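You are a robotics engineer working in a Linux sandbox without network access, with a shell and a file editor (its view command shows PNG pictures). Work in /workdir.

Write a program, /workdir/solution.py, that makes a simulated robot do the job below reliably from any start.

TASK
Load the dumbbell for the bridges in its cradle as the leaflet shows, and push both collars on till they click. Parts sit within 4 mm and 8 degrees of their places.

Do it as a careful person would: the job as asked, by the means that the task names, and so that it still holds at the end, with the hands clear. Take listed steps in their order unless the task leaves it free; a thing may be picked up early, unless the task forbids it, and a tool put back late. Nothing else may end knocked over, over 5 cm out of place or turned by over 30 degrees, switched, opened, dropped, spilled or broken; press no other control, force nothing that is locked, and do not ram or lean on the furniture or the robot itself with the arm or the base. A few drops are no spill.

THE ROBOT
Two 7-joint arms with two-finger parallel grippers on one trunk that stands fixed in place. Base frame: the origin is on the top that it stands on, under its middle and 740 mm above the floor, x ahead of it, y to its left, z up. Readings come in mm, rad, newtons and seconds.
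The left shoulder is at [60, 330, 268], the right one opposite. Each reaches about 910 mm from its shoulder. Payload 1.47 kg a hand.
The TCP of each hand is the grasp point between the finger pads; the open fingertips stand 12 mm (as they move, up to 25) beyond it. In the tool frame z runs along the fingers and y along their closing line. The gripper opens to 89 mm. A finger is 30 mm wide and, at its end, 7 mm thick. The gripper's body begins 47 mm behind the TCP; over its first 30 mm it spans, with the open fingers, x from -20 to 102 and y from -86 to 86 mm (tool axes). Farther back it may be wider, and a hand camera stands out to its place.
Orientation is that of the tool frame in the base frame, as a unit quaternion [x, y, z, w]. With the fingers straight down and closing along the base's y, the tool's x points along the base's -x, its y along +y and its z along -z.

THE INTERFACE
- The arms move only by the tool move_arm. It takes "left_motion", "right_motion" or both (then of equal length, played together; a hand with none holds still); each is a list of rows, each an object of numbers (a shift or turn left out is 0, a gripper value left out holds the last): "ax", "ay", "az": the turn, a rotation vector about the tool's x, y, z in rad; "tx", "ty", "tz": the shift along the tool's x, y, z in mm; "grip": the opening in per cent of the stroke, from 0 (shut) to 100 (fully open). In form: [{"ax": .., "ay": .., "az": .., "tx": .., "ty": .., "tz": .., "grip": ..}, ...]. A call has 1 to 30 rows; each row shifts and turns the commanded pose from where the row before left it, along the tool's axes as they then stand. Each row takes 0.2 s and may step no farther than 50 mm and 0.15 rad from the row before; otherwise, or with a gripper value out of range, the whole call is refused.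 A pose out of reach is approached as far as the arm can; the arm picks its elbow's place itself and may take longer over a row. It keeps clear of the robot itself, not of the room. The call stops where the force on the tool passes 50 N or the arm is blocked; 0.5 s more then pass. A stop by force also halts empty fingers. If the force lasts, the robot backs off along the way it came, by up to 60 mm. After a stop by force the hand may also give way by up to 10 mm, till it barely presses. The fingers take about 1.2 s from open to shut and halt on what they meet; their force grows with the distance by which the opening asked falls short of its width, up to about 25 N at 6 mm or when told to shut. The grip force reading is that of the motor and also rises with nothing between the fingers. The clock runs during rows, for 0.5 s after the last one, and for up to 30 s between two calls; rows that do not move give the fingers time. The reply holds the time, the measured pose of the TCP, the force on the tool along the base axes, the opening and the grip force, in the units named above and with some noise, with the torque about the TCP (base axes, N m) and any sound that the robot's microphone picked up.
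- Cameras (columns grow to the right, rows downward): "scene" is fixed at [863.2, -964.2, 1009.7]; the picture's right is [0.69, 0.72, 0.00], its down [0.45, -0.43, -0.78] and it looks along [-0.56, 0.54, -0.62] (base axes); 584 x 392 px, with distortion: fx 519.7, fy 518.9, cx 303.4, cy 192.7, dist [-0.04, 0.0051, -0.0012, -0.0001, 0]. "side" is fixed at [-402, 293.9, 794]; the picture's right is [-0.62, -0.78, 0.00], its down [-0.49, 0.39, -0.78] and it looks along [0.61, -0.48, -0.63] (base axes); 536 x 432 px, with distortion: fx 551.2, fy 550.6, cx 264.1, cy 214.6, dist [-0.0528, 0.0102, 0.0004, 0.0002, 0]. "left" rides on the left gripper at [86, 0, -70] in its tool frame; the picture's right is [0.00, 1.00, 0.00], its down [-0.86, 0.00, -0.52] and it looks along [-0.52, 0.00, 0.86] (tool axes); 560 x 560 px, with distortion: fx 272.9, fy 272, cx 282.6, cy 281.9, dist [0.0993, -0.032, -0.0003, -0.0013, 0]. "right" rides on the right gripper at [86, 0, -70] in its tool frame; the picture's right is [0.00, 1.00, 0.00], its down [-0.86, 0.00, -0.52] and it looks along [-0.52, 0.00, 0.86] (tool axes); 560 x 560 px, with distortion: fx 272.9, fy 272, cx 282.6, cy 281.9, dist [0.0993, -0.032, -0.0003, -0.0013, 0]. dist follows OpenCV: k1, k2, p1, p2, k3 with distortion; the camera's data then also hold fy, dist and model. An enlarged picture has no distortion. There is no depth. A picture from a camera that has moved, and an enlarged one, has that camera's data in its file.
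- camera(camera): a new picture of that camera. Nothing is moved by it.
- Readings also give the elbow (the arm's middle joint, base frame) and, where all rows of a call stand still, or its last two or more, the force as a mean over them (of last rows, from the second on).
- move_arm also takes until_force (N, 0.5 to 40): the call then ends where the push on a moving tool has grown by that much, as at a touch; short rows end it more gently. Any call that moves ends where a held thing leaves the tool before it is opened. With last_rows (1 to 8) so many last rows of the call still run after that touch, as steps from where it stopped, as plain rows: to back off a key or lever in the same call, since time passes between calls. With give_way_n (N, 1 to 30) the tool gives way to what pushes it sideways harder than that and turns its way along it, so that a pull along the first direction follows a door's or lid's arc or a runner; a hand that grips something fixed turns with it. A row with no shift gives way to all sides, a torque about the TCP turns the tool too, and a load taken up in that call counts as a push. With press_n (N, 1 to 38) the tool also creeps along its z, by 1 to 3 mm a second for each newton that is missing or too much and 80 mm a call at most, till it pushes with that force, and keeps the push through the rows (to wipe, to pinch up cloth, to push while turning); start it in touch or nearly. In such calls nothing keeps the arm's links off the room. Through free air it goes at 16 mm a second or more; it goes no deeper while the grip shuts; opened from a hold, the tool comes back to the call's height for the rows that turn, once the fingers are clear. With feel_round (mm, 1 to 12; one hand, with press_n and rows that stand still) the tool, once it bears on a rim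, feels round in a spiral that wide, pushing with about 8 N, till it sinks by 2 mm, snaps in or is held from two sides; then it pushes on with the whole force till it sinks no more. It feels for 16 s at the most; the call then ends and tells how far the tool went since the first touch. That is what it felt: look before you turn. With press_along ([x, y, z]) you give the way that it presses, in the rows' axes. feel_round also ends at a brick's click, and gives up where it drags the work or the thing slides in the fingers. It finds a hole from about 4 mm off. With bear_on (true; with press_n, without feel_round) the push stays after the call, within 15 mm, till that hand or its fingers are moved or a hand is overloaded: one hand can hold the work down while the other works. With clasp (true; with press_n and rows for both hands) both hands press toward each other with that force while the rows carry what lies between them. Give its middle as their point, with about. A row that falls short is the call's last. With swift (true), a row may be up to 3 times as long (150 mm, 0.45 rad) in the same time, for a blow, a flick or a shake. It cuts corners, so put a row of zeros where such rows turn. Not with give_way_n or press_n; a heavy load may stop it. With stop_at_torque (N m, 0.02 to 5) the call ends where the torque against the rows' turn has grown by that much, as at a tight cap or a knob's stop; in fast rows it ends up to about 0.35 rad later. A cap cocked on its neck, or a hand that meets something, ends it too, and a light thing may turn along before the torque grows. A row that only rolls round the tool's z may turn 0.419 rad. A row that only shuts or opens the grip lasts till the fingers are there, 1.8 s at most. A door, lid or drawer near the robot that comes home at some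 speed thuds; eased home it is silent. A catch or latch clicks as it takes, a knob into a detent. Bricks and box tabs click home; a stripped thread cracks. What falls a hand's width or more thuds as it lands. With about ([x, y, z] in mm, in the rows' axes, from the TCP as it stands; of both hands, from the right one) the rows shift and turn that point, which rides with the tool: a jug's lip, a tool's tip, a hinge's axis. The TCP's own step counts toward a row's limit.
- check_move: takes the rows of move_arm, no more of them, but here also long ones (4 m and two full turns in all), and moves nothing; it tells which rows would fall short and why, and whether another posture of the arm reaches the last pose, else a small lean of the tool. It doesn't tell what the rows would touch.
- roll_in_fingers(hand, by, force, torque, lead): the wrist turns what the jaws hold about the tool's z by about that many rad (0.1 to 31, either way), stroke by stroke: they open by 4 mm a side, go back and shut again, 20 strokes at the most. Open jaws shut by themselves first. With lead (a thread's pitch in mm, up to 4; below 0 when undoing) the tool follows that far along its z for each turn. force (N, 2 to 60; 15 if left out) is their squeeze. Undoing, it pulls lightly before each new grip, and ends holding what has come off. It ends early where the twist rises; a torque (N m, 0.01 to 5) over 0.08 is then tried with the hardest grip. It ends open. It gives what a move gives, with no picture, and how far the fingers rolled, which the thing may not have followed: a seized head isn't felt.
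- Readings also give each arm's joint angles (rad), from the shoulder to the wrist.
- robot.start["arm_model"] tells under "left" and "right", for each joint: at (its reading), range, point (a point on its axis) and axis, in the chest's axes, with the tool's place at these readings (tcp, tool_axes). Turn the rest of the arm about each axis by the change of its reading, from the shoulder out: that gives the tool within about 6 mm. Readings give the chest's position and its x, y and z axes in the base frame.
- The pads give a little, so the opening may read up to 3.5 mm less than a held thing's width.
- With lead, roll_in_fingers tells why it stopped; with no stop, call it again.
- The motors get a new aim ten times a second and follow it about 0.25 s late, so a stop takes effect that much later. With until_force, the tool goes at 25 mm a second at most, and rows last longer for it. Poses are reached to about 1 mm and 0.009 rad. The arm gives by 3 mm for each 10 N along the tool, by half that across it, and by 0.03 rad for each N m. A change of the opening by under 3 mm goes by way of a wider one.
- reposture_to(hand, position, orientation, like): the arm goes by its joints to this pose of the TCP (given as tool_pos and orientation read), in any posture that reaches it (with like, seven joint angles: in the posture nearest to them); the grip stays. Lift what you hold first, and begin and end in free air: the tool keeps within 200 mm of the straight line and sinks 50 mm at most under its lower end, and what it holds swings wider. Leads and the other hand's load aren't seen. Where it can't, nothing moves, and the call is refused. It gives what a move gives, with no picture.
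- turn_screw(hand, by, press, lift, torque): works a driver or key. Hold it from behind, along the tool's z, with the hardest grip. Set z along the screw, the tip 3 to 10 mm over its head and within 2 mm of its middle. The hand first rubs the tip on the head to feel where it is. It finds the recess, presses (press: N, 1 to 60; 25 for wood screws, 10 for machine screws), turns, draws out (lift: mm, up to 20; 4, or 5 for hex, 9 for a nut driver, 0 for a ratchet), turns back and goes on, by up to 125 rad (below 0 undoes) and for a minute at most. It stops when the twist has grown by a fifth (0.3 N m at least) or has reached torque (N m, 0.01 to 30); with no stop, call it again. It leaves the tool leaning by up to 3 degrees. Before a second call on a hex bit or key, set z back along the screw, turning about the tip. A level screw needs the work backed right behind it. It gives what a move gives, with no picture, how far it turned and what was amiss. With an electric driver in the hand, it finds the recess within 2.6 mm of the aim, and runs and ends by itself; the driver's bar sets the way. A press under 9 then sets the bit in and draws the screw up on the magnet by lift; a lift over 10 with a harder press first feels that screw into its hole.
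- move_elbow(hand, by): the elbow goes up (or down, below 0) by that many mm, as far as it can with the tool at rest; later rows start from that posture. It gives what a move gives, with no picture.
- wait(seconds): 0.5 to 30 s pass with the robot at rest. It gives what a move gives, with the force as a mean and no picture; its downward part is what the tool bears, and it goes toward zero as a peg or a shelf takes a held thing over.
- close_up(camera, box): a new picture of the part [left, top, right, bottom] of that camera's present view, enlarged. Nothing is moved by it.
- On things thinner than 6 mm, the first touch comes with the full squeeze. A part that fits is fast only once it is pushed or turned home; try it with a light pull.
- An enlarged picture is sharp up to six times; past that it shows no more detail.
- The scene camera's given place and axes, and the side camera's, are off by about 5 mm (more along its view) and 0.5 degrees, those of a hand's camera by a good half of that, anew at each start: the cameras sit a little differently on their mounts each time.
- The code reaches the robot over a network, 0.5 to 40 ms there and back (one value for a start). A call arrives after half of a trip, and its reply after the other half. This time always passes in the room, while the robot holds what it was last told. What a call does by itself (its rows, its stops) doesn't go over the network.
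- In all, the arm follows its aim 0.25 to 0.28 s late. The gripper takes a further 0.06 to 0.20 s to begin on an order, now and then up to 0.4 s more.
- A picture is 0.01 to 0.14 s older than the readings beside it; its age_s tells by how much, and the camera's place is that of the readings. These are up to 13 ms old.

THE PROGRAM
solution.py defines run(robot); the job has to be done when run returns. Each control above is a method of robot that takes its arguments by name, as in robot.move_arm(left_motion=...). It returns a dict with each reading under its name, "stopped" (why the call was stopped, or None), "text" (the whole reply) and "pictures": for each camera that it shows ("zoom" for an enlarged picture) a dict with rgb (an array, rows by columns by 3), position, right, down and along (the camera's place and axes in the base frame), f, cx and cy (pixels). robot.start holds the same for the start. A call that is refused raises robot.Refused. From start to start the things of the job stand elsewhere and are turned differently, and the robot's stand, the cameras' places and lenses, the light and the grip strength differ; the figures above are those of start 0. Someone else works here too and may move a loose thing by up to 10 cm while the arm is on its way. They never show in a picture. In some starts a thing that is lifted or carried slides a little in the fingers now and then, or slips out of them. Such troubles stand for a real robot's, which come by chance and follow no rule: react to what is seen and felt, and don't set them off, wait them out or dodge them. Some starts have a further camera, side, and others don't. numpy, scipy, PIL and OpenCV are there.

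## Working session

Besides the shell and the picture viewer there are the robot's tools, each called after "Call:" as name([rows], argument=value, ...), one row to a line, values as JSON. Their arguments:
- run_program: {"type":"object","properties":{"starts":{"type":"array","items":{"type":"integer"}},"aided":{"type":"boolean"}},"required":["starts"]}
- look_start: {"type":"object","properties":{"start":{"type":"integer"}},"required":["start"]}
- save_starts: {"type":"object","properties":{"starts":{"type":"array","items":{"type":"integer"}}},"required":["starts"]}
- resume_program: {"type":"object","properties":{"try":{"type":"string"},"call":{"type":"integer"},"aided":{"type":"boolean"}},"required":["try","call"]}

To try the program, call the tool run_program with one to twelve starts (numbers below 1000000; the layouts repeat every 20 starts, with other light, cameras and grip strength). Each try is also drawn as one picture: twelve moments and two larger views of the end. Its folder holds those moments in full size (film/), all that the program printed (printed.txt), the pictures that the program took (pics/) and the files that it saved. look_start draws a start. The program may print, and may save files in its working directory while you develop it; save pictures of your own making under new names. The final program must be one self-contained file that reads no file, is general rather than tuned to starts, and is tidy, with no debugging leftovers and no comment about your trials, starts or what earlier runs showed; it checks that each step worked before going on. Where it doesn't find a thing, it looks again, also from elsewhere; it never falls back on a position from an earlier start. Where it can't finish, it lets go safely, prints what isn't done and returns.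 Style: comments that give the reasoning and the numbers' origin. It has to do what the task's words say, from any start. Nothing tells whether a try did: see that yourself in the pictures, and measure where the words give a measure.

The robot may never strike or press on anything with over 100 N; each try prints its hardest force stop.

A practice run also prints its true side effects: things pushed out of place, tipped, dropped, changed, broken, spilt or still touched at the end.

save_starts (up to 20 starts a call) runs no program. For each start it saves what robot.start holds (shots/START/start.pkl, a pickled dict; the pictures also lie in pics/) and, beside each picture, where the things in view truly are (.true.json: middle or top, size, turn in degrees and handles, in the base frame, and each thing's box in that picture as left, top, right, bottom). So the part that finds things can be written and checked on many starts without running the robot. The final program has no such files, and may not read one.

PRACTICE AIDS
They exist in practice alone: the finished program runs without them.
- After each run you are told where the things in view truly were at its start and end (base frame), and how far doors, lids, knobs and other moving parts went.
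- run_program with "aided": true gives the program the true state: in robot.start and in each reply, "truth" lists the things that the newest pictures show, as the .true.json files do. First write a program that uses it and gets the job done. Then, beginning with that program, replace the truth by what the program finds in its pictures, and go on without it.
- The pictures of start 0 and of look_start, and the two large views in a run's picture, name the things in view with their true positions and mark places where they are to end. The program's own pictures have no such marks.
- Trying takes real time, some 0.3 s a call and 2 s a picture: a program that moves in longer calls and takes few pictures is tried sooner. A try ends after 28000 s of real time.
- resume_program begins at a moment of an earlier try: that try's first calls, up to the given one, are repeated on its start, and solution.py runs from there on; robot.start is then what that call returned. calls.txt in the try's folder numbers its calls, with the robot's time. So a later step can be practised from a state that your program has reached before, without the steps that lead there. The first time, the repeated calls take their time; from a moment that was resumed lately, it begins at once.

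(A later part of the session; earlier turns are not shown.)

```bash
cd /workdir; cat src/c_vision.py src/d_hand.py
```

```text
# ------------------------------------------------------------------------- shapes and pictures
# A shape is a list of convex lumps, each given by its corners in the thing's own frame, in mm.
# The sizes were measured in close pictures.

def prism(corners, y0, y1):
    return np.array([[x, y, z] for x, z in corners for y in (y0, y1)], float)


def slab(half_x, y0, y1, z0, z1):
    return prism([(-half_x, z0), (half_x, z0), (half_x, z1), (-half_x, z1)], y0, y1)


def circle(radius, n=72):
    angles = np.arange(n) * 2 * math.pi / n
    return radius * np.c_[np.cos(angles), np.sin(angles)]


def disc(radius, half, bevel):
    return np.r_[prism(circle(radius), bevel - half, half - bevel),
                 prism(circle(radius - bevel), -half, half)]


CRADLE = [slab(50, -56, 56, 0, 6)]
for _y in ((41.6, 52.9), (-52.9, -41.6)):  # two uprights, each with two horns beside its notch
    CRADLE += [slab(27.7, *_y, 6, 45.8)]
    CRADLE += [prism([(s * 16.2, 45.8), (s * 27.7, 45.8), (s * 27.7, 74.2), (s * 22.2, 74.2),
                      (s * 16.2, 64.7)], *_y) for s in (1, -1)]
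# The bar's dark handle. The shiny hexagons at its ends mirror it, so the dark reaches to their tops.
HANDLE = [np.r_[prism(circle(15), -48, 48), prism([(-8, 18), (8, 18)], -56, 56)]]


def darkness(rgb):
    return -np.log(rgb.mean(axis=-1) + 20)


def blueness(rgb):
    return np.log((rgb[..., 2] + 40) / (rgb[..., 0] + 40))


def redness(rgb):
    return np.log((rgb[..., 0] + 40) / (rgb[..., 1] + 40))


class View:
    """An enlarged picture (so without distortion), and where its camera truly stands.

    mount is the camera's error on its mount, in its own axes: a shift in mm, a turn in mrad.
    gain takes the colour cast out.
    """

    def __init__(self, picture, mount, gain=1.0):
        self.rgb = gain * cv2.GaussianBlur(picture["rgb"].astype(np.float32), (0, 0), 0.8)
        self.f, self.centre = picture["f"], np.array([picture["cx"], picture["cy"]])
        self.given_eye = np.array(picture["position"], float)
        self.given_axes = Rotation.from_matrix([picture[k] for k in ("right", "down", "along")]).as_matrix()
        self.remount(mount)

    def remount(self, mount):
        self.mount = mount
        self.eye = self.given_eye + mount[:3] @ self.given_axes
        self.axes = Rotation.from_rotvec(-mount[3:] / 1000).as_matrix() @ self.given_axes

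    def pixels(self, points):
        local = (points - self.eye) @ self.axes.T
        return self.centre + self.f * local[..., :2] / np.maximum(local[..., 2:], 1.0)

    def at_height(self, pixel, z):
        ray = np.r_[(np.asarray(pixel) - self.centre) / self.f, 1] @ self.axes
        return self.eye + ray * (z - self.eye[2]) / min(ray[2], -1e-6)

    def scale(self, point):
        """Pixels to a mm at that point."""
        return self.f / ((point - self.eye) @ self.axes[2])

    @staticmethod
    def sample(image, pixels):
        return ndimage.map_coordinates(image, [pixels[..., 1], pixels[..., 0]], order=1, cval=np.nan)

    def cover(self, shape, p, R, margin):
        """The pixels of a shape, and of margin mm round it."""
        image = np.zeros(self.rgb.shape[:2], np.uint8)
        if (p - self.eye) @ self.axes[2] > 80:  # else it is beside or behind the camera
            for lump in shape:
                hull = cv2.convexHull(self.pixels(p + lump @ R.T).round().astype(np.int32))
                cv2.fillConvexPoly(image, hull, 1)
                cv2.polylines(image, [hull], True, 1, max(1, round(2 * margin * self.scale(p))))
        return image > 0

    def outline(self, shape, p, R):
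        """Points on a shape's silhouette, 2 mm apart (its own frame), and their outward normals."""
        step = 2 * self.scale(p)
        corners = [self.pixels(p + lump @ R.T).astype(np.float32) for lump in shape]
        rings = [cv2.convexHull(c, returnPoints=False)[:, 0] for c in corners]
        points, normals = [], []
        for k, (lump, c, ring) in enumerate(zip(shape, corners, rings)):
            ring = np.r_[ring, ring[0]]
            sides = np.diff(c[ring], axis=0)
            ends = np.r_[0, np.cumsum(np.linalg.norm(sides, axis=1))]
            for s in np.arange(step / 2, ends[-1], step):
                i = np.searchsorted(ends, s) - 1
                part = (s - ends[i]) / (ends[i + 1] - ends[i])
                normal = np.array([sides[i, 1], -sides[i, 0]]) / (ends[i + 1] - ends[i])
                beyond = tuple(map(float, c[ring[i]] + part * sides[i] + step * normal))
                if all(cv2.pointPolygonTest(corners[m][rings[m]], beyond, False) < 0
                       for m in range(len(shape)) if m != k):
                    points.append(lump[ring[i]] * (1 - part) + lump[ring[i + 1]] * part)
                    normals.append(normal)
        return np.reshape(points, (-1, 3)), np.reshape(normals, (-1, 2))

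    def edges(self, shade, pixels, normals, reach):
        """Where the shade falls most steeply along each normal, and by how much it falls there."""
        steps = np.arange(-reach - 3, reach + 3.01, 0.5)
        profile = self.sample(shade, pixels[:, None] + normals[:, None] * steps[:, None])
        fall = np.nan_to_num(-ndimage.gaussian_filter1d(profile, 2.5, axis=1, order=1))[:, 6:-6]
        best, rows = fall.argmax(axis=1), np.arange(len(pixels))
        drop = np.nan_to_num(profile[rows, best] - profile[rows, best + 12])
        return pixels + normals * steps[best + 6][:, None], drop


def fit(views, shape, shade, p, R, doubt, reaches, mount_doubt=np.zeros(6)):
    """Move a shape till its silhouette lies on the edges in the views.

    doubt is how far the first guess may be off: a shift (mm) and a turn (degrees) in the base's
    axes; 0 holds a value fixed. mount_doubt frees the camera's mount too. reaches are the mm
    searched for an edge, round by round. Returns the pose and the share of the outline that fits.
    """
    shades = [shade(view.rgb) for view in views]
    doubt, mount = np.r_[doubt, mount_doubt], views[0].mount
    free = doubt > 0

    def placed(x):
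        change = np.zeros(12)
        change[free] = x * doubt[free]
        if free[6:].any():
            for view in views:
                view.remount(mount + change[6:])
        return p + change[:3], Rotation.from_rotvec(np.radians(change[3:6])).as_matrix() @ R

    def gaps(x, found):
        at, axes = placed(x)
        return np.concatenate([((view.pixels(at + points @ axes.T) - edge) * normals).sum(axis=1)
                               / view.scale(p) for view, points, normals, edge in found])

    x = np.zeros(free.sum())
    trust = 1.2 if free[6:].any() else 0.3  # a view's points share its pose's noise, 0.25 mm
    for reach in reaches:
        at, axes = placed(x)
        found, count = [], 0
        for view, image in zip(views, shades):
            points, normals = view.outline(shape, at, axes)
            edge, drop = view.edges(image, view.pixels(at + points @ axes.T), normals,
                                    max(2, round(reach * view.scale(p))))
            clear = drop > 0.12  # grain and soft shadows stay under this
            found.append((view, points[clear], normals[clear], edge[clear]))
            count += len(points)
        soft = max(0.3, reach / 5)  # wider gaps than this count less and less: they are other edges
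        x = least_squares(lambda x: np.r_[soft * np.arcsinh(gaps(x, found) / soft), trust * x], x).x
    near = max(0.7, 1.0 / views[0].scale(p))  # 0.7 mm, or a pixel in a far picture
    return *placed(x), (np.abs(gaps(x, found)) < near).sum() / max(count, 1)


def search(views, shades, shape, places, turns, solid=True):
    """The place and turn at which a shape stands out best; shades are high where it may be.

    A solid shape must also be so in its middle.
    """
    best = -np.inf, None, None
    cells = np.floor((places[:, :2] - places[:, :2].min(axis=0)) / 64)
    for cell in np.unique(cells, axis=0):  # the silhouette changes little within such a cell
        some = places[(cells == cell).all(axis=1)]
        for R in turns:
            scores = 0
            for view, shade in zip(views, shades):
                points, normals = view.outline(shape, some.mean(axis=0), R)
                pixels = view.pixels(some[:, None] + points[::3] @ R.T)
                across = 4 * view.scale(some[0]) * normals[::3]
                inside, outside = view.sample(shade, pixels - across), view.sample(shade, pixels + across)
                if solid:
                    inside = np.minimum(inside, view.sample(shade, view.pixels(some))[:, None])
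                scores = scores + np.clip(np.nan_to_num(inside - outside), -0.5, 0.5).mean(axis=1)
            if scores.max() > best[0]:
                best = scores.max(), some[scores.argmax()], R
    return best[1:]


def grid(middle, half_x, half_y, half_z=0, step=4):
    ticks = [np.arange(-half, half + 1, step) for half in (half_x, half_y, half_z)]
    return middle + np.stack(np.meshgrid(*ticks), axis=-1).reshape(-1, 3)


class Part:
    """A ring that goes on the bar. Its own y is its axis.

    height is that of its middle when it stands in the rack; held is where its middle is to lie in
    the tool's axes, with the fingers on its faces or across its rim.
    """

    def __init__(self, name, colour, radius, half, bevel, height, held, across):
        self.name, self.colour, self.radius, self.half, self.height = name, colour, radius, half, height
        self.held, self.across = np.array(held, float), across
        self.width = 2 * (radius if across else half)
        self.turn = turn(Z, 90 if across else 0)  # its own axes in the tool's
        self.shape = [disc(radius, half, bevel)]
        self.shade = blueness if colour == "blue" else redness

    def mask(self, rgb):
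        """Its colour, in a picture where the table is a grey of 140.

        There the wooden racks reach a redness of 0.2, orange lies at 0.3 to 0.55 and red beyond;
        glints on steel reach a blueness of 0.45, and the blue plates lie above 0.65.
        """
        red, blue = redness(rgb), blueness(rgb)
        if self.colour == "blue":
            return blue > 0.55
        is_red = (red > 0.5) & (red > -0.72 * blue)
        if self.colour == "red":
            return is_red
        return (red > 0.27) & (blue < -0.55) & ~ndimage.binary_dilation(is_red, iterations=3)

    def spots(self, view, z, hidden=False):
        """The middles of the patches of its colour and of about its size, taken to be at height z."""
        mask = ndimage.binary_closing(self.mask(view.rgb) & ~np.asarray(hidden), iterations=2)
        labels = ndimage.label(mask)[0]
        found = []
        for i, (rows, columns) in enumerate(ndimage.find_objects(labels), 1):
            p = view.at_height([(columns.start + columns.stop - 1) / 2, (rows.start + rows.stop - 1) / 2], z)
            area = (labels[rows, columns] == i).sum() / view.scale(p) ** 2
            if area > 1.5 * self.radius * self.half:  # edge-on it covers 4 x radius x half
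                found.append(p)
        return found

    def patch(self, view, near):
        """Its colour as a shade for a search, blurred by 2 mm to bridge the search's steps."""
        return ndimage.gaussian_filter(0.5 * self.mask(view.rgb), 2 * view.scale(near))

    def locate(self, views, hidden, near):
        """Its pose, however it stands or lies within 30 mm of near, and the share of outline that fits."""
        shades = [np.where(known, np.nan, self.patch(view, near)) for view, known in zip(views, hidden)]
        turns = [turn(Z, yaw) @ turn(X, 90 - tilt)  # about 16 degrees apart
                 for tilt, count, span in ((0, 1, 360), (20, 8, 360), (40, 15, 360), (58, 20, 360),
                                           (74, 22, 360), (90, 12, 180))
                 for yaw in np.arange(count) * span / count]
        p = np.r_[near[:2], 35]
        for half, step in ((30, 6), (9, 3)):
            p, R = search(views, shades, self.shape, grid(p, half, half, half, step), turns, solid=False)
        return fit(views, self.shape, self.shade, p, R, [5, 5, 5, 10, 10, 10], [7, 5, 3, 2, 1.5, 1.5])

    def depth(self, held):
        """How far the fingertips reach onto it: past a plate's rim, or past a collar's widest."""
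        return fingertip(self.width) - held[2] + (0 if self.across else self.radius)


# A plate is held by its faces, so high that the fingertips (25 mm past the TCP) pass 5 mm clear of
# the sleeve. A collar is held across its rim, as deep as the rack's top lets the fingertips go.
LARGE = Part("large plate", "blue", 48, 5.5, 1.8, height=53, held=(9, 0, 43), across=False)
SMALL = Part("small plate", "orange", 38, 4.5, 1.0, height=43, held=(9, 0, 43), across=False)
COLLAR = Part("collar", "red", 22, 10, 2.3, height=37, held=(0, 0, 12.5), across=True)


class Hand(Arm):
    """An arm with the camera on its gripper."""

    def __init__(self, robot, name):
        super().__init__(robot, name)
        self.mount, self.gain = np.zeros(6), 1.0
        self.lens = View(robot.start["pictures"][name], self.mount)
        self.lens_pose = self.p, self.R
        self.trail = []  # the poses by which what it holds came from its place

    def look(self, point=None, radius=0.0):
        """A picture taken at rest: the whole view, or radius mm round a point."""
        self.feel()
        size = min(self.lens.rgb.shape[:2])
        middle, half = np.full(2, size / 2), size / 2
        if point is not None:
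            p, R = self.lens_pose
            point = p + R @ self.R.T @ (point - self.p)  # where the first picture would show it
            half = np.clip(abs(radius * self.lens.scale(point)), size / 12, size / 2)
            middle = np.clip(self.lens.pixels(point), half, size - half)
        box = [int(v) for v in (*(middle - half), *(middle + half))]
        return View(self.robot.close_up(camera=self.name, box=box)["pictures"]["zoom"], self.mount, self.gain)

    def where(self, point):
        return self.p + self.R @ point

    def holds(self, width):
        """The pads give, so the opening reads up to 3.5 mm under the width that it holds."""
        return width - 4.5 < self.width < width + 2

    def check_hold(self, width):
        if not self.holds(width):
            self.trail = []
            raise Again("it slipped out of the fingers")

    def reach_in(self, p, back=40):
        """Come along the fingers to p, the last part gently."""
        forward = self.aim[1][:, 2]
        self.line(p - back * forward)
        self.settle(p - back * forward)
        if not self.shift(back * forward, step=6, touch=8) and (p - self.p) @ forward > 4:
            raise Again("the fingers met something on their way in")

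    def take(self, p, width):
        """Bring the TCP to p and close on a thing that wide."""
        self.reach_in(p)
        self.trail = [(self.p, self.aim[1])]
        self.open_to(0)
        if not self.holds(width):
            self.trail = []
            raise Again("the fingers did not close on it")

    def carry(self, width, p, R=None):
        arrived = self.line(p, R, step=5, touch=20)  # well over the weight that comes on in lifting
        self.check_hold(width)
        if not arrived and np.linalg.norm(p - self.p) > 10:
            raise Again("the way was blocked")
        self.trail.append((self.p, self.aim[1]))

    def release(self, opening, back):
        self.trail = []
        self.open_to(opening)
        self.shift(-back * self.R[:, 2], step=15)

    def let_go(self):
        """Put back what it holds by the way that it came, and get clear."""
        for p, R in reversed(self.trail):
            if self.line(self.aim[0] + p - self.p, R, step=5, touch=8):
                self.settle(p)
        self.release(self.width + 10, 90 if self.p[2] < 180 else 0)
```

```bash
cd /workdir; cat src/e_station.py
```

```text
# ------------------------------------------------------------------------------- the station

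TIP = 131.0  # the sleeves end this far from the bar's middle
PLAY = 2.3  # the hexagons stand this far outside the cradle's uprights, so the bar can slide
AXIS_HEIGHT = 61.5  # the notches' floor and the handle's radius
BAR_HEIGHT = 20.5  # of its axis when it lies on its hexagons
PEDESTAL = 80.0  # at the bar's height an arm's pedestal is solid this far out (felt; it looks slimmer)


def fingertip(opening):
    """How far the fingertips stand beyond the TCP: 25 mm when shut, 12 when open."""
    return 25 - 13 * (min(opening, 89) / 89) ** 1.7


def gripper(opening):
    """Points on the fingers, the body, the camera and the wrist, in the tool's axes."""
    tip, half = fingertip(opening), opening / 2
    points = []
    for back in np.linspace(0, tip + 47, 9):  # a finger is 7 mm thick at its end, and grows
        thick = np.interp(back, [0, 25, 70], [7, 14, 42])
        points += [(x, side * (half + t), tip - back) for x in (-15, 0, 15) for side in (1, -1)
                   for t in (0, thick / 2, thick)]
    points += [(x, y, z) for x in (-20, 20) for y in np.linspace(-1, 1, 11) * (42 + half) for z in (-47, -77)]
    points += [(x, y, z) for x, z in ((45, -47), (75, -47), (102, -47), (117, -70), (110, -100))
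               for y in (-25, -8, 8, 25)]
    points += [(x, y, z) for x, y in circle(48, 12) for z in range(-100, -281, -30)]
    return np.array(points, float)


def sweep(points, poses):
    """Where points of the tool pass in straight moves through these poses, after the first."""
    return np.concatenate([p0 + part * (p1 - p0) + points @ between(R0, R1, part).T
                           for (p0, R0), (p1, R1) in zip(poses, poses[1:])
                           for part in np.linspace(0, 1, 13)[1:]])


class Station:
    """The cradle's frame (x toward the leaflet, y along the bar), and what stands round it."""

    def __init__(self, origin, axes, pedestals):
        self.origin, self.axes, self.pedestals = origin, axes, pedestals
        self.stock, self.loaded = [], []  # (part, its middle): in the racks, and on the bar
        self.rack_ends = {}  # for each side, the x of the rack's middle and how far out it begins
        mast = self.local(np.zeros(3))  # it stands at the base frame's origin, on a bracket
        self.boxes = [((-50, -56, 0), (50, 56, 6)), ((-28, -53, 0), (28, 53, 75)),
                      ((-21, -66, 41), (21, 66, 82)), ((-13, -TIP - PLAY, 49), (13, TIP + PLAY, 74)),
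                      (mast + (-60, -50, 0), mast + (78, 50, 115)), (mast + (-30, -30, 0), mast + (30, 30, 999))]

    def place(self, x, y, z):
        return self.origin + self.axes @ [x, y, z]

    def local(self, p):
        return (p - self.origin) @ self.axes

    def on_axis(self, hand, along):
        return self.place(0, hand.side * along, AXIS_HEIGHT)

    def along(self, hand, point):
        """How far out along the bar a point of the tool is, on that hand's side."""
        return hand.side * self.local(hand.where(point))[1]

    def outward(self, hand):
        return hand.side * self.axes[:, 1]

    def pose(self, yaw, lean=0.0):
        return self.axes @ attitude(yaw, lean)

    def room(self, hand):
        """The gap between that arm's pedestal and a large plate held just before the sleeve's end."""
        rim = self.on_axis(hand, TIP + 2 * LARGE.half) - LARGE.radius * self.axes[:, 0]
        return np.linalg.norm((rim - hand.linkage.shoulder)[:2]) - PEDESTAL

    def add_rack(self, side, stock):
        """A rack is 100 mm wide and 24 high, and ends 21 mm past its first and last slot."""
        self.stock += stock
        x, y, _ = self.local(np.array([p for _, p in stock])).T
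        self.boxes.append(((np.median(x) - 52, y.min() - 23, 0), (np.median(x) + 52, y.max() + 23, 24)))
        self.rack_ends[side] = np.median(x), np.abs(y).min() - 21

    def clearance(self, points):
        """How far the points stay from everything there, in mm; below 0 if one is inside."""
        local = self.local(points)
        x, y, z = local.T
        # The leaflet's foot is 195 mm before the cradle; it leans back by 36 degrees.
        gaps = [z, np.maximum.reduce([0.81 * (192 + 0.725 * z - x), np.abs(y) - 245, z - 268])]
        gaps += [np.maximum(low - local, local - high).max(axis=1) for low, high in self.boxes]
        for part, middle in self.stock + self.loaded:
            x, y, z = (local - self.local(middle)).T
            gaps.append(np.maximum(np.hypot(x, z) - part.radius, np.abs(y) - part.half) - 2)
        for pedestal in self.pedestals:  # higher up it is a column, 65 mm with the robot's own margin
            gaps.append(np.linalg.norm(points - [*pedestal[:2], AXIS_HEIGHT], axis=1) - PEDESTAL)
            gaps.append(np.linalg.norm((points - pedestal)[:, :2], axis=1) - 65)
        return np.min(gaps)

    def known(self, view, part):
        """The pixels of such parts whose places are known."""
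        covers = [view.cover(part.shape, p, self.axes, 4) for other, p in self.stock + self.loaded if other is part]
        return np.any(covers + [np.zeros(view.rgb.shape[:2], bool)], axis=0)

    def best_grip(self, hand, grips, opening, usual, onward=()):
        """Of these TCP poses, the one nearest to the usual turn that has room; None if none has.

        onward are shifts from the grip, for which there must be room too.
        """
        def cost(grip):
            p, R = grip
            poses = [(p - 80 * R[:, 2], R), grip] + [(p + shift, R) for shift in onward]
            room = self.clearance(sweep(gripper(opening), poses))
            # With its wrist (250 mm behind the TCP) within 205 mm of the pedestal's axis, the arm
            # folds into itself; and the last joint's travel ends where the camera points back.
            cramped = 205 - np.linalg.norm((p - 250 * R[:, 2] - hand.linkage.shoulder)[:2])
            if room < -2 or cramped > 25 or min(R[0, 0], between(R, usual, 0.5)[0, 0]) < -0.5:
                return np.inf
            return math.degrees(np.linalg.norm(rotvec(usual.T @ R))) + 3 * max(cramped, 0) + 12 * max(2 - room, 0)

        costs = [cost(grip) for grip in grips]
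        return grips[np.argmin(costs)] if np.isfinite(min(costs)) else None

    def low_way(self, points, start, end):
        """The lowest way from one pose to over another that leaves these points of the tool 14 mm of room.

        What slips out on a low way does not fall far.
        """
        (p0, R0), (p1, R1) = start, end
        ways = [[(p0 + rise * up / up[2], R0), (np.r_[p1[:2], max(p0[2] + rise, p1[2])], R1)]
                for rise in range(16, 161, 4) for up in (Z, -R0[:, 2])]
        touching = min(self.clearance(p0 + points @ R0.T), 0)  # a thing at rest touches its support
        return max(ways, key=lambda way: min(self.clearance(sweep(points, way)), 14)
                   + min(self.clearance(sweep(points, [start, way[0]])) - touching + 1, 0))
```

```bash
cd /workdir; head -c 29000 src/f_job.py
```

```text
# ----------------------------------------------------------------------------------- the job
# The leaflet's steps 3 to 6, with each part's place along the bar in mm from its middle: the
# plates rest against the hexagon (it ends at 64) and one another, and the collar's catch follows.

STEPS = [(LARGE, 70.0), (LARGE, 81.0), (SMALL, 91.0), (COLLAR, 106.5)]
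TRIES = 6


class Job:
    def __init__(self, robot):
        self.robot = robot
        self.left, self.right = self.hands = [Hand(robot, "left"), Hand(robot, "right")]
        self.station = None
        self.missing = ["the bar"] + [f"the {hand.name} {part.name} at {home:.0f} mm"
                                      for part, home in STEPS for hand in self.hands]

    def park(self, hand):
        """Over its own rack: clear of the other hand, and with the whole side in view."""
        hand.travel(self.station.place(175, hand.side * 250, 260), self.station.pose(180, 10))

    # ------------------------------------------------------------------ step 1: the cradle

    def find_cradle(self):
        for hand in self.hands:  # the leaflet stands 265 mm high
            hand.line([*hand.p[:2], max(hand.p[2], 380)])
        self.right.travel([300, -480, 330], attitude(180, 10))
        for x, y in ((240, -60), (240, 90), (250, -170), (330, -60)):
            self.left.travel([x, y, 330], attitude(180))
            view = self.left.look()
            p, R = search([view], [darkness(view.rgb)], CRADLE, grid(np.array([x - 70, y, 0]), 100, 240),
                          [turn(Z, yaw) for yaw in (-8, 0, 8)])
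            p, R, share = fit([view], CRADLE, darkness, p, R, [8, 8, 0, 0, 0, 5], [6, 3, 2])
            if share > 0.6:
                break
        else:
            raise Trouble("the cradle was not found")
        pedestals = [hand.linkage.shoulder for hand in self.hands]
        self.station = Station(p, R, pedestals)
        places, turns = zip(*[self.calibrate(hand) for hand in self.hands])
        self.station = Station(np.mean(places, axis=0), between(*turns, 0.5), pedestals)
        for hand in self.hands:
            if self.station.room(hand) < -10:
                raise Trouble(f"the {hand.name} arm's pedestal leaves no room to put plates on the bar")
            self.take_stock(hand)

    def calibrate(self, hand):
        """See the cradle from three sides: that tells its place from the camera's mounting error."""
        station = self.station
        hand.open_to(60)
        for lift in (0, 25):
            views = []
            for yaw, lean, at in ((90, 12, (65, -20, 190)), (180, 5, (45, 0, 170)), (270, 12, (65, 20, 190))):
                hand.travel(station.place(*at) + lift * Z, station.pose(yaw, lean))
                views.append(hand.look(station.place(0, 0, 30), 95))
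            p, R, share = fit(views, CRADLE, darkness, station.origin, station.axes, [6, 6, 0, 0, 0, 2],
                              [9, 6, 4, 2, 1.5, 1.5], mount_doubt=[2, 2, 4, 4, 4, 4])
            if share > 0.7:
                hand.mount = views[0].mount
                self.park(hand)
                return p, R
        raise Trouble(f"the {hand.name} camera does not make out the cradle")

    def take_stock(self, hand):
        """Learn the table's colour in this camera, and what stands in this side's rack."""
        station = self.station
        view = hand.look()
        table = view.pixels(grid(station.place(70, hand.side * 200, 0), 110, 220))
        hand.gain = 140 / np.array([np.nanmedian(view.sample(view.rgb[..., c], table)) for c in range(3)])
        view.rgb *= hand.gain
        # Past x = 190 are the pictures on the leaflet.
        stock = [(part, p) for part in (LARGE, SMALL, COLLAR) for p in part.spots(view, part.height)
                 if 60 < station.local(p)[0] < 190 and 0 < hand.side * station.local(p)[1] < 400]
        if stock:
            station.add_rack(hand.side, stock)

    # --------------------------------------------------------------------- step 2: the bar

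    def find_bar(self, hand):
        """Ends with the fingers over the handle; returns the bar's middle."""
        station = self.station
        for y in (0, 110, -110):
            hand.travel(station.place(115, y, 330), station.pose(180))
            view = hand.look()
            p, R = search([view], [darkness(view.rgb)], HANDLE, grid(station.place(115, y, BAR_HEIGHT), 80, 180),
                          [turn(Z, yaw) for yaw in range(-90, 90, 6)])
            p, R, share = fit([view], HANDLE, darkness, p, R, [6, 6, 0, 0, 0, 6], [5, 3, 2])
            if share < 0.6:
                continue
            hand.travel(p + 130 * Z, R @ attitude(90))
            seen, R, share = fit([hand.look(p, 140)], HANDLE, darkness, p, R, [6, 6, 0, 0, 0, 6], [5, 3, 2, 1.5])
            if share < 0.65 or np.linalg.norm(seen - p) > 5:
                raise Again("the bar is no longer where it was")
            hand.line(seen + 84 * Z, R @ attitude(90))
            return seen
        # Slipped into the cradle, the dark handle doesn't show against it; the fingers will tell.
        R = station.pose(90, 10)
        hand.travel(station.on_axis(hand, 0) - 110 * R[:, 2], R)
        return station.on_axis(hand, 0)

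    @staticmethod
    def bar_in_hand(hand, held):
        """The bar's middle in the tool's axes, from where the handle meets the nearer flange.

        The pads fix all but its slide along its length, which is the tool's x.
        """
        corner = held + [56, 0, -BAR_HEIGHT]
        view = hand.look(hand.where(corner), 35)
        line = corner + np.outer(np.arange(-15, 15.1, 0.25), X)
        shade = np.mean([view.sample(darkness(view.rgb), view.pixels(hand.p + (line + y * Y) @ hand.R.T))
                         for y in range(-5, 6)], axis=0)
        # The first step to the light counts, for the flange's far edge glints as well.
        lighter = np.flatnonzero(shade[:-6] - shade[6:] > 0.25)
        if not len(lighter) or np.ptp(shade[:lighter[0] + 1]) > 0.3:
            return None
        return held + line[lighter[0] + 5] - corner

    def seat_bar(self, hand):
        station = self.station
        hand.open_to(52)
        p = self.find_bar(hand)
        hand.take(p - 9 * hand.aim[1][:, 2], 30)  # 9 mm over the axis, the fingertips stay off the table
        held = self.bar_in_hand(hand, hand.R.T @ (p - hand.p) * [1, 0, 1])
        if held is None or abs(held[0]) > 10:
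            raise Again("the handle is not gripped in its middle")
        over = AXIS_HEIGHT + 42  # the hexagons pass 8 mm over the horns
        hand.carry(30, hand.aim[0] + (over - p[2]) * Z)
        R = station.pose(90, 10)  # leaning keeps the wrist off the mast behind the cradle
        for aside in (0, 3, -3, 6, -6):
            hand.carry(30, station.place(0, aside, over) - R @ held, R)
            seen = self.bar_in_hand(hand, held)
            held = held if seen is None else seen
            hand.settle(station.place(0, aside, over), held)
            hand.shift(-52 * Z, step=4, touch=6)
            hand.feel()
            hand.check_hold(30)
            if hand.where(held)[2] < AXIS_HEIGHT + 5:  # a hexagon on the horns holds its end 16 mm high
                return hand.release(42, 110)
            hand.shift(20 * Z)
        raise Again("the bar does not go down into the cradle")

    # ------------------------------------------------------- steps 3 to 6: finding a part

    def find_stray(self, hand, part):
        """The middle and turn of such a part that is neither in stock nor loaded, however it lies."""
        station, tried = self.station, []
        for x, y in ((175, 250), (175, 90), (110, 180), (175, -90), (175, 370)):
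            hand.travel(station.place(x, hand.side * y, 260), station.pose(180, 10))
            view = hand.look()
            spots = part.spots(view, 30, station.known(view, part))
            for spot in sorted(spots, key=lambda p: np.linalg.norm(p - station.place(90, hand.side * 190, 30))):
                x, y, _ = station.local(spot)
                if not (-130 < x < 200 and -200 < hand.side * y < 430) or any(
                        np.linalg.norm(spot - other) < 15 for other in tried):
                    continue
                tried.append(spot)
                views = []
                for yaw in (90, 180, 270):  # two pictures leave open which way a ring tilts
                    R = station.pose(yaw, 10)
                    hand.travel(station.place(np.clip(x, 110, 150), y, 200) + 35 * R[:, 0] * [1, 1, 0], R)
                    views.append(hand.look(spot, part.radius + 55))
                p, R, share = part.locate(views, [station.known(view, part) for view in views], spot)
                if share > 0.45:
                    return p, R
        raise Trouble(f"no {part.name} is to be found on the {hand.name} side")

    def confirm(self, hand, part, p, turned, grip):
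        """Look from 75 mm before the grip till the part is where the grip expects it; returns its middle."""
        offset, R = grip[0] - p, grip[1]
        for _ in range(3):
            hand.travel(p + offset - 75 * R[:, 2], R)
            view = hand.look(p, part.radius + 25)
            seen, _, share = fit([view], part.shape, part.shade, p, turned, [8, 8, 4, 0, 0, 3], [9, 5, 3, 1.5, 1.5])
            if share > 0.6 and np.linalg.norm(seen - p) < 4:
                return seen
            if share < 0.4:
                break
            p = seen
        raise Again(f"the {part.name} is not where it seemed to be")

    @staticmethod
    def part_in_hand(hand, part, held):
        """The part's middle in the tool's axes, as the camera sees it now: it may have slid."""
        view = hand.look(hand.where(held), part.radius + 26)
        hand.check_hold(part.width)
        p, R = hand.where(held), hand.R @ part.turn
        places = p + grid(4 * Z, 12, 0, 14, step=2) @ hand.R.T
        seen, _ = search([view], [part.patch(view, p)], part.shape, places, [R], solid=False)
        fits = [fit([view], part.shape, part.shade, guess, R, [6, 6, 6, 0, 0, 0], [7, 5, 3, 1.5, 1.5])
                for guess in (p, seen)]
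        seen, _, share = max(fits, key=lambda found: found[2])
        # The fingers hide some of it, so a small change is more likely an error than a slide.
        if share < 0.45 or np.linalg.norm(seen - p) < 2:
            return held
        return hand.R.T @ (seen - hand.p) * [1, 0, 1]

    # ------------------------------------------------------- steps 3 to 6: loading a part

    def usual(self, hand, part, lean):
        """The tool's turn with the part held square to the bar; a collar's puts the camera outboard."""
        return self.station.pose(180 + 90 * hand.side if part is COLLAR else 180, lean)

    def pick(self, hand, part, p, turned):
        """Grip a standing or leaning part; returns its middle in the tool's axes, or None if there's no way."""
        axis = turned[:, 1]
        if abs(axis[2]) > 0.85:
            return None
        down, grips = unit(axis[2] * axis - Z), []
        for lean in range(-48, 49, 3):
            z = turn(axis, lean) @ down
            for a in (axis, -axis):
                R = np.c_[a, np.cross(z, a), z] if part is COLLAR else np.c_[np.cross(a, z), a, z]
                grips.append((p - R @ part.held, R))
        opening = 56 if part is COLLAR else 30
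        grip = self.station.best_grip(hand, grips, opening, self.usual(hand, part, 6 if part is COLLAR else 12))
        if grip is None:
            return None
        hand.open_to(opening)
        p = self.confirm(hand, part, p, turned, grip)
        hand.take(p - grip[1] @ part.held, part.width)
        return hand.R.T @ (p - hand.p) * [1, 0, 1]

    def bring(self, hand, part, held):
        """Carry the part to before the sleeve's end, from the front; returns how it is held, and the turn."""
        station = self.station
        # A collar's fingers stand out past its face, and have to pass the sleeve's end too.
        before = TIP + PLAY + (17 if part.across else part.half + 5)
        R = self.usual(hand, part, 15 if part.across else 12)
        stage = station.place(115, hand.side * (before + 2), AXIS_HEIGHT) - R @ held
        points = np.r_[gripper(part.width), held + part.shape[0][::3] @ part.turn]
        lifted, (stage, R) = station.low_way(points, hand.aim, (stage, R))
        hand.carry(part.width, *lifted)
        gripped, held = held, self.part_in_hand(hand, part, held)
        if part.depth(held) < 0.6 * part.depth(part.held):
            raise Again("it slid down to the fingertips")
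        sunk = max((hand.R @ (gripped - held))[2], 0)
        if sunk > 1:
            hand.carry(part.width, hand.aim[0] + sunk * Z)
        hand.carry(part.width, stage + sunk * Z, R)
        if hand.where(held)[2] > 100:  # from high up the gripper would come down on the loaded plates
            hand.carry(part.width, hand.aim[0] - (hand.where(held)[2] - 90) * Z)
        R = self.usual(hand, part, self.lean(hand, part))
        hand.carry(part.width, station.on_axis(hand, before) - R @ held, R)
        return held, R

    def lean(self, hand, part):
        """At the sleeve the wrist leans forward, off the mast and, where that is near, off the pedestal."""
        tight = self.station.room(hand) < 35
        if part is COLLAR:
            return 43 if tight else 25
        return 32 if tight else 18

    def thread(self, hand, part, held, R, stop):
        """Slide the held part on till its middle is at stop; returns how far out it is then."""
        station, outward = self.station, self.station.outward(hand)
        start = TIP + PLAY + part.half + 3.5
        aside = np.zeros(3)
        for attempt in range(9):
            held = self.part_in_hand(hand, part, held)
            before = station.on_axis(hand, start) + aside
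            hand.line(before - R @ held, R, step=6)
            hand.settle(before, held)
            rest = hand.feel()
            for _ in range(4):  # the bevels give knocks that end a row, though nothing is in the way
                arrived = hand.shift((stop - station.along(hand, held)) * outward, step=3, touch=10)
                push = hand.feel() - rest
                hand.check_hold(part.width)
                if arrived or push @ outward > 5:
                    break
            if arrived or station.along(hand, held) < TIP - PLAY - part.half - 3:
                return station.along(hand, held)
            hand.shift((start - station.along(hand, held)) * outward, step=4)
            across = push - (push @ outward) * outward
            if np.linalg.norm(across) > 2:  # on a bevel, which pushes it toward the middle
                aside = aside + 1.5 * unit(across)
            else:  # flat on the face: try round about
                aside = station.axes @ turn(Y, 135 * attempt) @ [0, 0, 3 + attempt / 3]
        raise Again(f"the {part.name} does not go on the sleeve")

    def push_home(self, hand, part, now, home):
        """Push with a finger on either side of the sleeve, so that the part cannot cock and jam."""
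        station, outward = self.station, self.station.outward(hand)
        R = self.usual(hand, COLLAR, self.lean(hand, COLLAR))
        reach = part.half + 15.4  # from the part's middle to the TCP: half a finger's width
        start = station.on_axis(hand, now + reach + 7) - 14 * R[:, 2]
        hand.travel(start - 85 * R[:, 2], R)
        hand.open_to(32)
        hand.reach_in(start)

        def gap():
            return station.along(hand, 0 * Z) - reach - home

        missed = hand.shift(-(gap() + PLAY + 4) * outward, step=2.5, touch=7)
        # Where a plate stays out, the bar is off centre; that slides back at 10 to 16 N. The arm gives
        # some 5 mm under such a push, hence the small steps. A collar's catch takes at under 5 N.
        for _ in range(12):
            if missed or (hand.clicked if part is COLLAR else gap() < 0.9) or hand.force @ outward > 24:
                break
            hand.shift(-1.2 * outward)
        short = gap()
        hand.shift(8 * outward, step=4)
        hand.shift(-90 * R[:, 2], step=15)
        if missed and short < -PLAY - 2:
            raise Again(f"the {part.name} is not on the sleeve")
        if short > PLAY + 1 or part is COLLAR and not hand.clicked:
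            raise Again(f"the {part.name} is not home")

    def load(self, hand, part, home, tries):
        station = self.station
        stock = [item for item in station.stock if item[0] is part and hand.side * station.local(item[1])[1] > 0]
        if stock and not tries:
            item = min(stock, key=lambda item: abs(station.local(item[1])[1]))
            station.stock = [other for other in station.stock if other is not item]
            p, turned = item[1], station.axes
        else:
            p, turned = self.find_stray(hand, part)
        x, y, z = station.local(p)
        now = hand.side * y
        if math.hypot(x, z - AXIS_HEIGHT) > 6 or not 0 < now < TIP + PLAY + part.half / 2:
            held = self.pick(hand, part, p, turned)
            if held is None:
                self.stand_up(hand, part, p, turned)
                raise Again(f"the {part.name} had to be stood up")
            held, R = self.bring(hand, part, held)
            hand.clicked = False
            # The inner finger and its opening take 20 mm beside a plate, and 9 beside a collar.
            now = self.thread(hand, part, held, R, home + (9.5 if part is COLLAR else 20))
            hand.release(part.width + 8, 60)
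        self.push_home(hand, part, now, home)
        station.loaded.append((part, station.on_axis(hand, home)))

    def collar_seen(self, hand):
        """How far out its collar sits, seen edge-on from above; None if it isn't made out."""
        station = self.station
        p = station.on_axis(hand, STEPS[-1][1])
        R = self.usual(hand, LARGE, self.lean(hand, LARGE))
        hand.travel(p - 110 * R[:, 2], R)
        seen, _, share = fit([hand.look(p, 50)], COLLAR.shape, COLLAR.shade, p, station.axes,
                             [2, 8, 2, 0, 0, 0], [9, 5, 3, 1.5])
        self.park(hand)
        return hand.side * station.local(seen)[1] if share > 0.4 else None

    def look_over(self):
        """The bar can slide, so it is the distance between the collars that tells whether both hold."""
        home = STEPS[-1][1]
        for _ in range(3):
            seen = [self.collar_seen(hand) for hand in self.hands]
            if None in seen:
                return print("Both collars were felt home, but the last look does not make them out.")
            if sum(seen) < 2 * home + 6:  # a catch leaves its collar about 1.5 mm of play
                return
            hand = self.hands[np.argmax(seen)]
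            hand.clicked = False
            self.push_home(hand, COLLAR, max(seen), home)
            self.park(hand)
        raise Trouble("a collar does not stay home")

    # ------------------------------------------------ a part that slipped out and fell over

    def stand_up(self, hand, part, p, turned):
        if part is LARGE:  # it is wider than the jaws open
            self.tip_up(hand, part, self.drag(hand, part, p))
        else:
            self.turn_up(hand, part, p, turned)

    def turn_up(self, hand, part, p, turned):
        """Take it across its rim, turn it by a right angle and stand it on the table.

        The camera must not come within 60 degrees of pointing down, so the hand begins with the
        wrist leant 25 degrees toward the camera, and ends leant 65 degrees away from it.
        """
        station, width = self.station, 2 * part.radius
        up = turned[:, 1] * np.sign(turned[2, 1])
        level = align(Z, up)
        corner = np.array([15, 0, fingertip(width)])  # the fingers' lowest; it goes 1.5 mm over the support
        grips = []
        for yaw in range(0, 360, 15):
            flat = level @ attitude(yaw)
            R = flat @ turn(Y, -25)
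            grips.append((p + flat @ [3, 0, part.half - 1.5] - R @ corner, R))
        flat = station.pose(180 + 90 * hand.side)
        grip = station.best_grip(hand, grips, width + 12, flat @ turn(Y, -25))
        if grip is None:
            raise Trouble(f"the {part.name} lies where the fingers have no room")
        hand.open_to(width + 12)
        offset = grip[0] - p
        p = self.confirm(hand, part, p, turned, grip)
        hand.take(p + offset, width)
        held = hand.R.T @ (p - hand.p) * [1, 0, 1]
        hand.carry(width, hand.aim[0] + (130 - p[2]) * Z)
        other = self.right if hand is self.left else self.left  # the wrist will lean into its side
        other.travel(station.place(175, other.side * 350, 300), station.pose(180, 10))
        spot, R = station.place(120, hand.side * 110, part.radius), flat @ turn(Y, 65)
        hand.travel(spot + 70 * Z - R @ held, R)
        hand.carry(width, spot + 12 * Z - R @ held)
        hand.shift(-20 * Z, step=3, touch=3)
        hand.check_hold(width)
        hand.open_to(width + 6)
        hand.feel()  # between the fingers it comes to rest
        hand.release(width + 10, 40)
        hand.shift(60 * Z)
        hand.travel(spot + 200 * Z, station.pose(180, 10))

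    def drag(self, hand, part, p):
        """With a corner of the fingers in its hole, slide it to before the rack's inner end; returns its place."""
        station = self.station
        if hand.side not in station.rack_ends:
            raise Trouble(f"there is no rack to tip the {part.name} up against")
        x, end = station.rack_ends[hand.side]
        x0, y0, _ = station.local(p)
        y1 = np.clip(y0, part.radius + 8 - end, end - part.radius - 8)
        way = [station.place(*at, p[2]) for at in ((x0, y1), (x, y1), (x, hand.side * (end - part.radius - 14)))]
        opening, grips = 8, []  # so spread, the corner wedges in the hole 2 mm above the table
        for yaw in range(0, 360, 15):
            for lean in (40, -25):
                R = attitude(yaw) @ turn(Y, lean)
                grips.append((p + Z - R @ [-15 * np.sign(lean), 0, fingertip(opening)], R))
        grip = station.best_grip(hand, grips, opening, station.pose(180), [q - p for q in way])
        if grip is None:
            raise Trouble(f"the {part.name} lies where the fingers have no room")
        hand.open_to(opening)
        hand.travel(grip[0] - 75 * grip[1][:, 2], grip[1])
        hand.reach_in(grip[0])
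        hand.shift(-8 * Z, step=2, touch=3)
        for q in way:
            to = np.r_[(q + grip[0] - p)[:2], hand.aim[0][2]]
            if np.linalg.norm(to - hand.aim[0]) > 5:
                hand.line(to, step=3, press=4)
        hand.shift(130 * Z)
        return np.r_[way[-1][:2], part.half]

    def tip_up(self, hand, part, p):
        """Press the flat plate against the rack's end, and swing its near edge up till it stands there."""
        outward = self.station.outward(hand)
        R = self.station.pose(180 - 90 * hand.side)
        opening = 30  # two fingers apart keep it from rolling aside
        start = np.r_[(p - (part.radius + 15 + 12) * outward)[:2], fingertip(opening) + 2]
        hand.open_to(opening)
        hand.travel(start + 110 * Z, R)
        hand.reach_in(start)
        hand.settle(start)
        if hand.shift(45 * outward, step=3, touch=10):
            raise Again(f"the {part.name} is not at the rack")
        # The arc round the far edge is 5 mm too tight: the arm's give makes that a push of 12 N,
        # and its friction lifts the edge. The plate's thickness keeps the arc 7 mm off the wall.
        span = part.radius + math.sqrt(part.radius ** 2 - (opening / 2) ** 2)
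        foot = hand.aim[0] + span * outward
        for angle in np.radians([0, 10, 20, 30, 45, 60, 75, 90]):
            hand.line(foot - ((span - 5) * math.cos(angle) + 7 * math.sin(angle)) * outward
                      + (span - 5) * math.sin(angle) * Z, step=4)
        hand.shift(-20 * outward + 10 * Z, step=5)

    # ------------------------------------------------------------------------- the whole

    def attempt(self, hand, name, action):
        for tries in range(TRIES):
            try:
                action(tries)
            except (Again, self.robot.Refused) as why:
                print(f"{name}: {why}")
                hand.let_go()
            else:
                self.missing.remove(name)
                return self.park(hand)
        raise Trouble(f"{TRIES} attempts at {name} failed")

    def do(self):
        self.find_cradle()
        self.attempt(self.left, "the bar", lambda tries: self.seat_bar(self.left))
        hands = list(self.hands)
        for part, home in STEPS:
            for hand in hands:
                self.attempt(hand, f"the {hand.name} {part.name} at {home:.0f} mm",
                             lambda tries: self.load(hand, part, home, tries))
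            hands.reverse()
        self.look_over()


def run(robot):
    job = Job(robot)
    try:
        job.do()
        print("The dumbbell is loaded, and both collars clicked.")
    except (Trouble, Again, robot.Refused) as why:
        print(f"Stopped: {why}. Not in place: {', '.join(job.missing) or 'a collar'}.")
        for hand in job.hands:
            hand.let_go()
```

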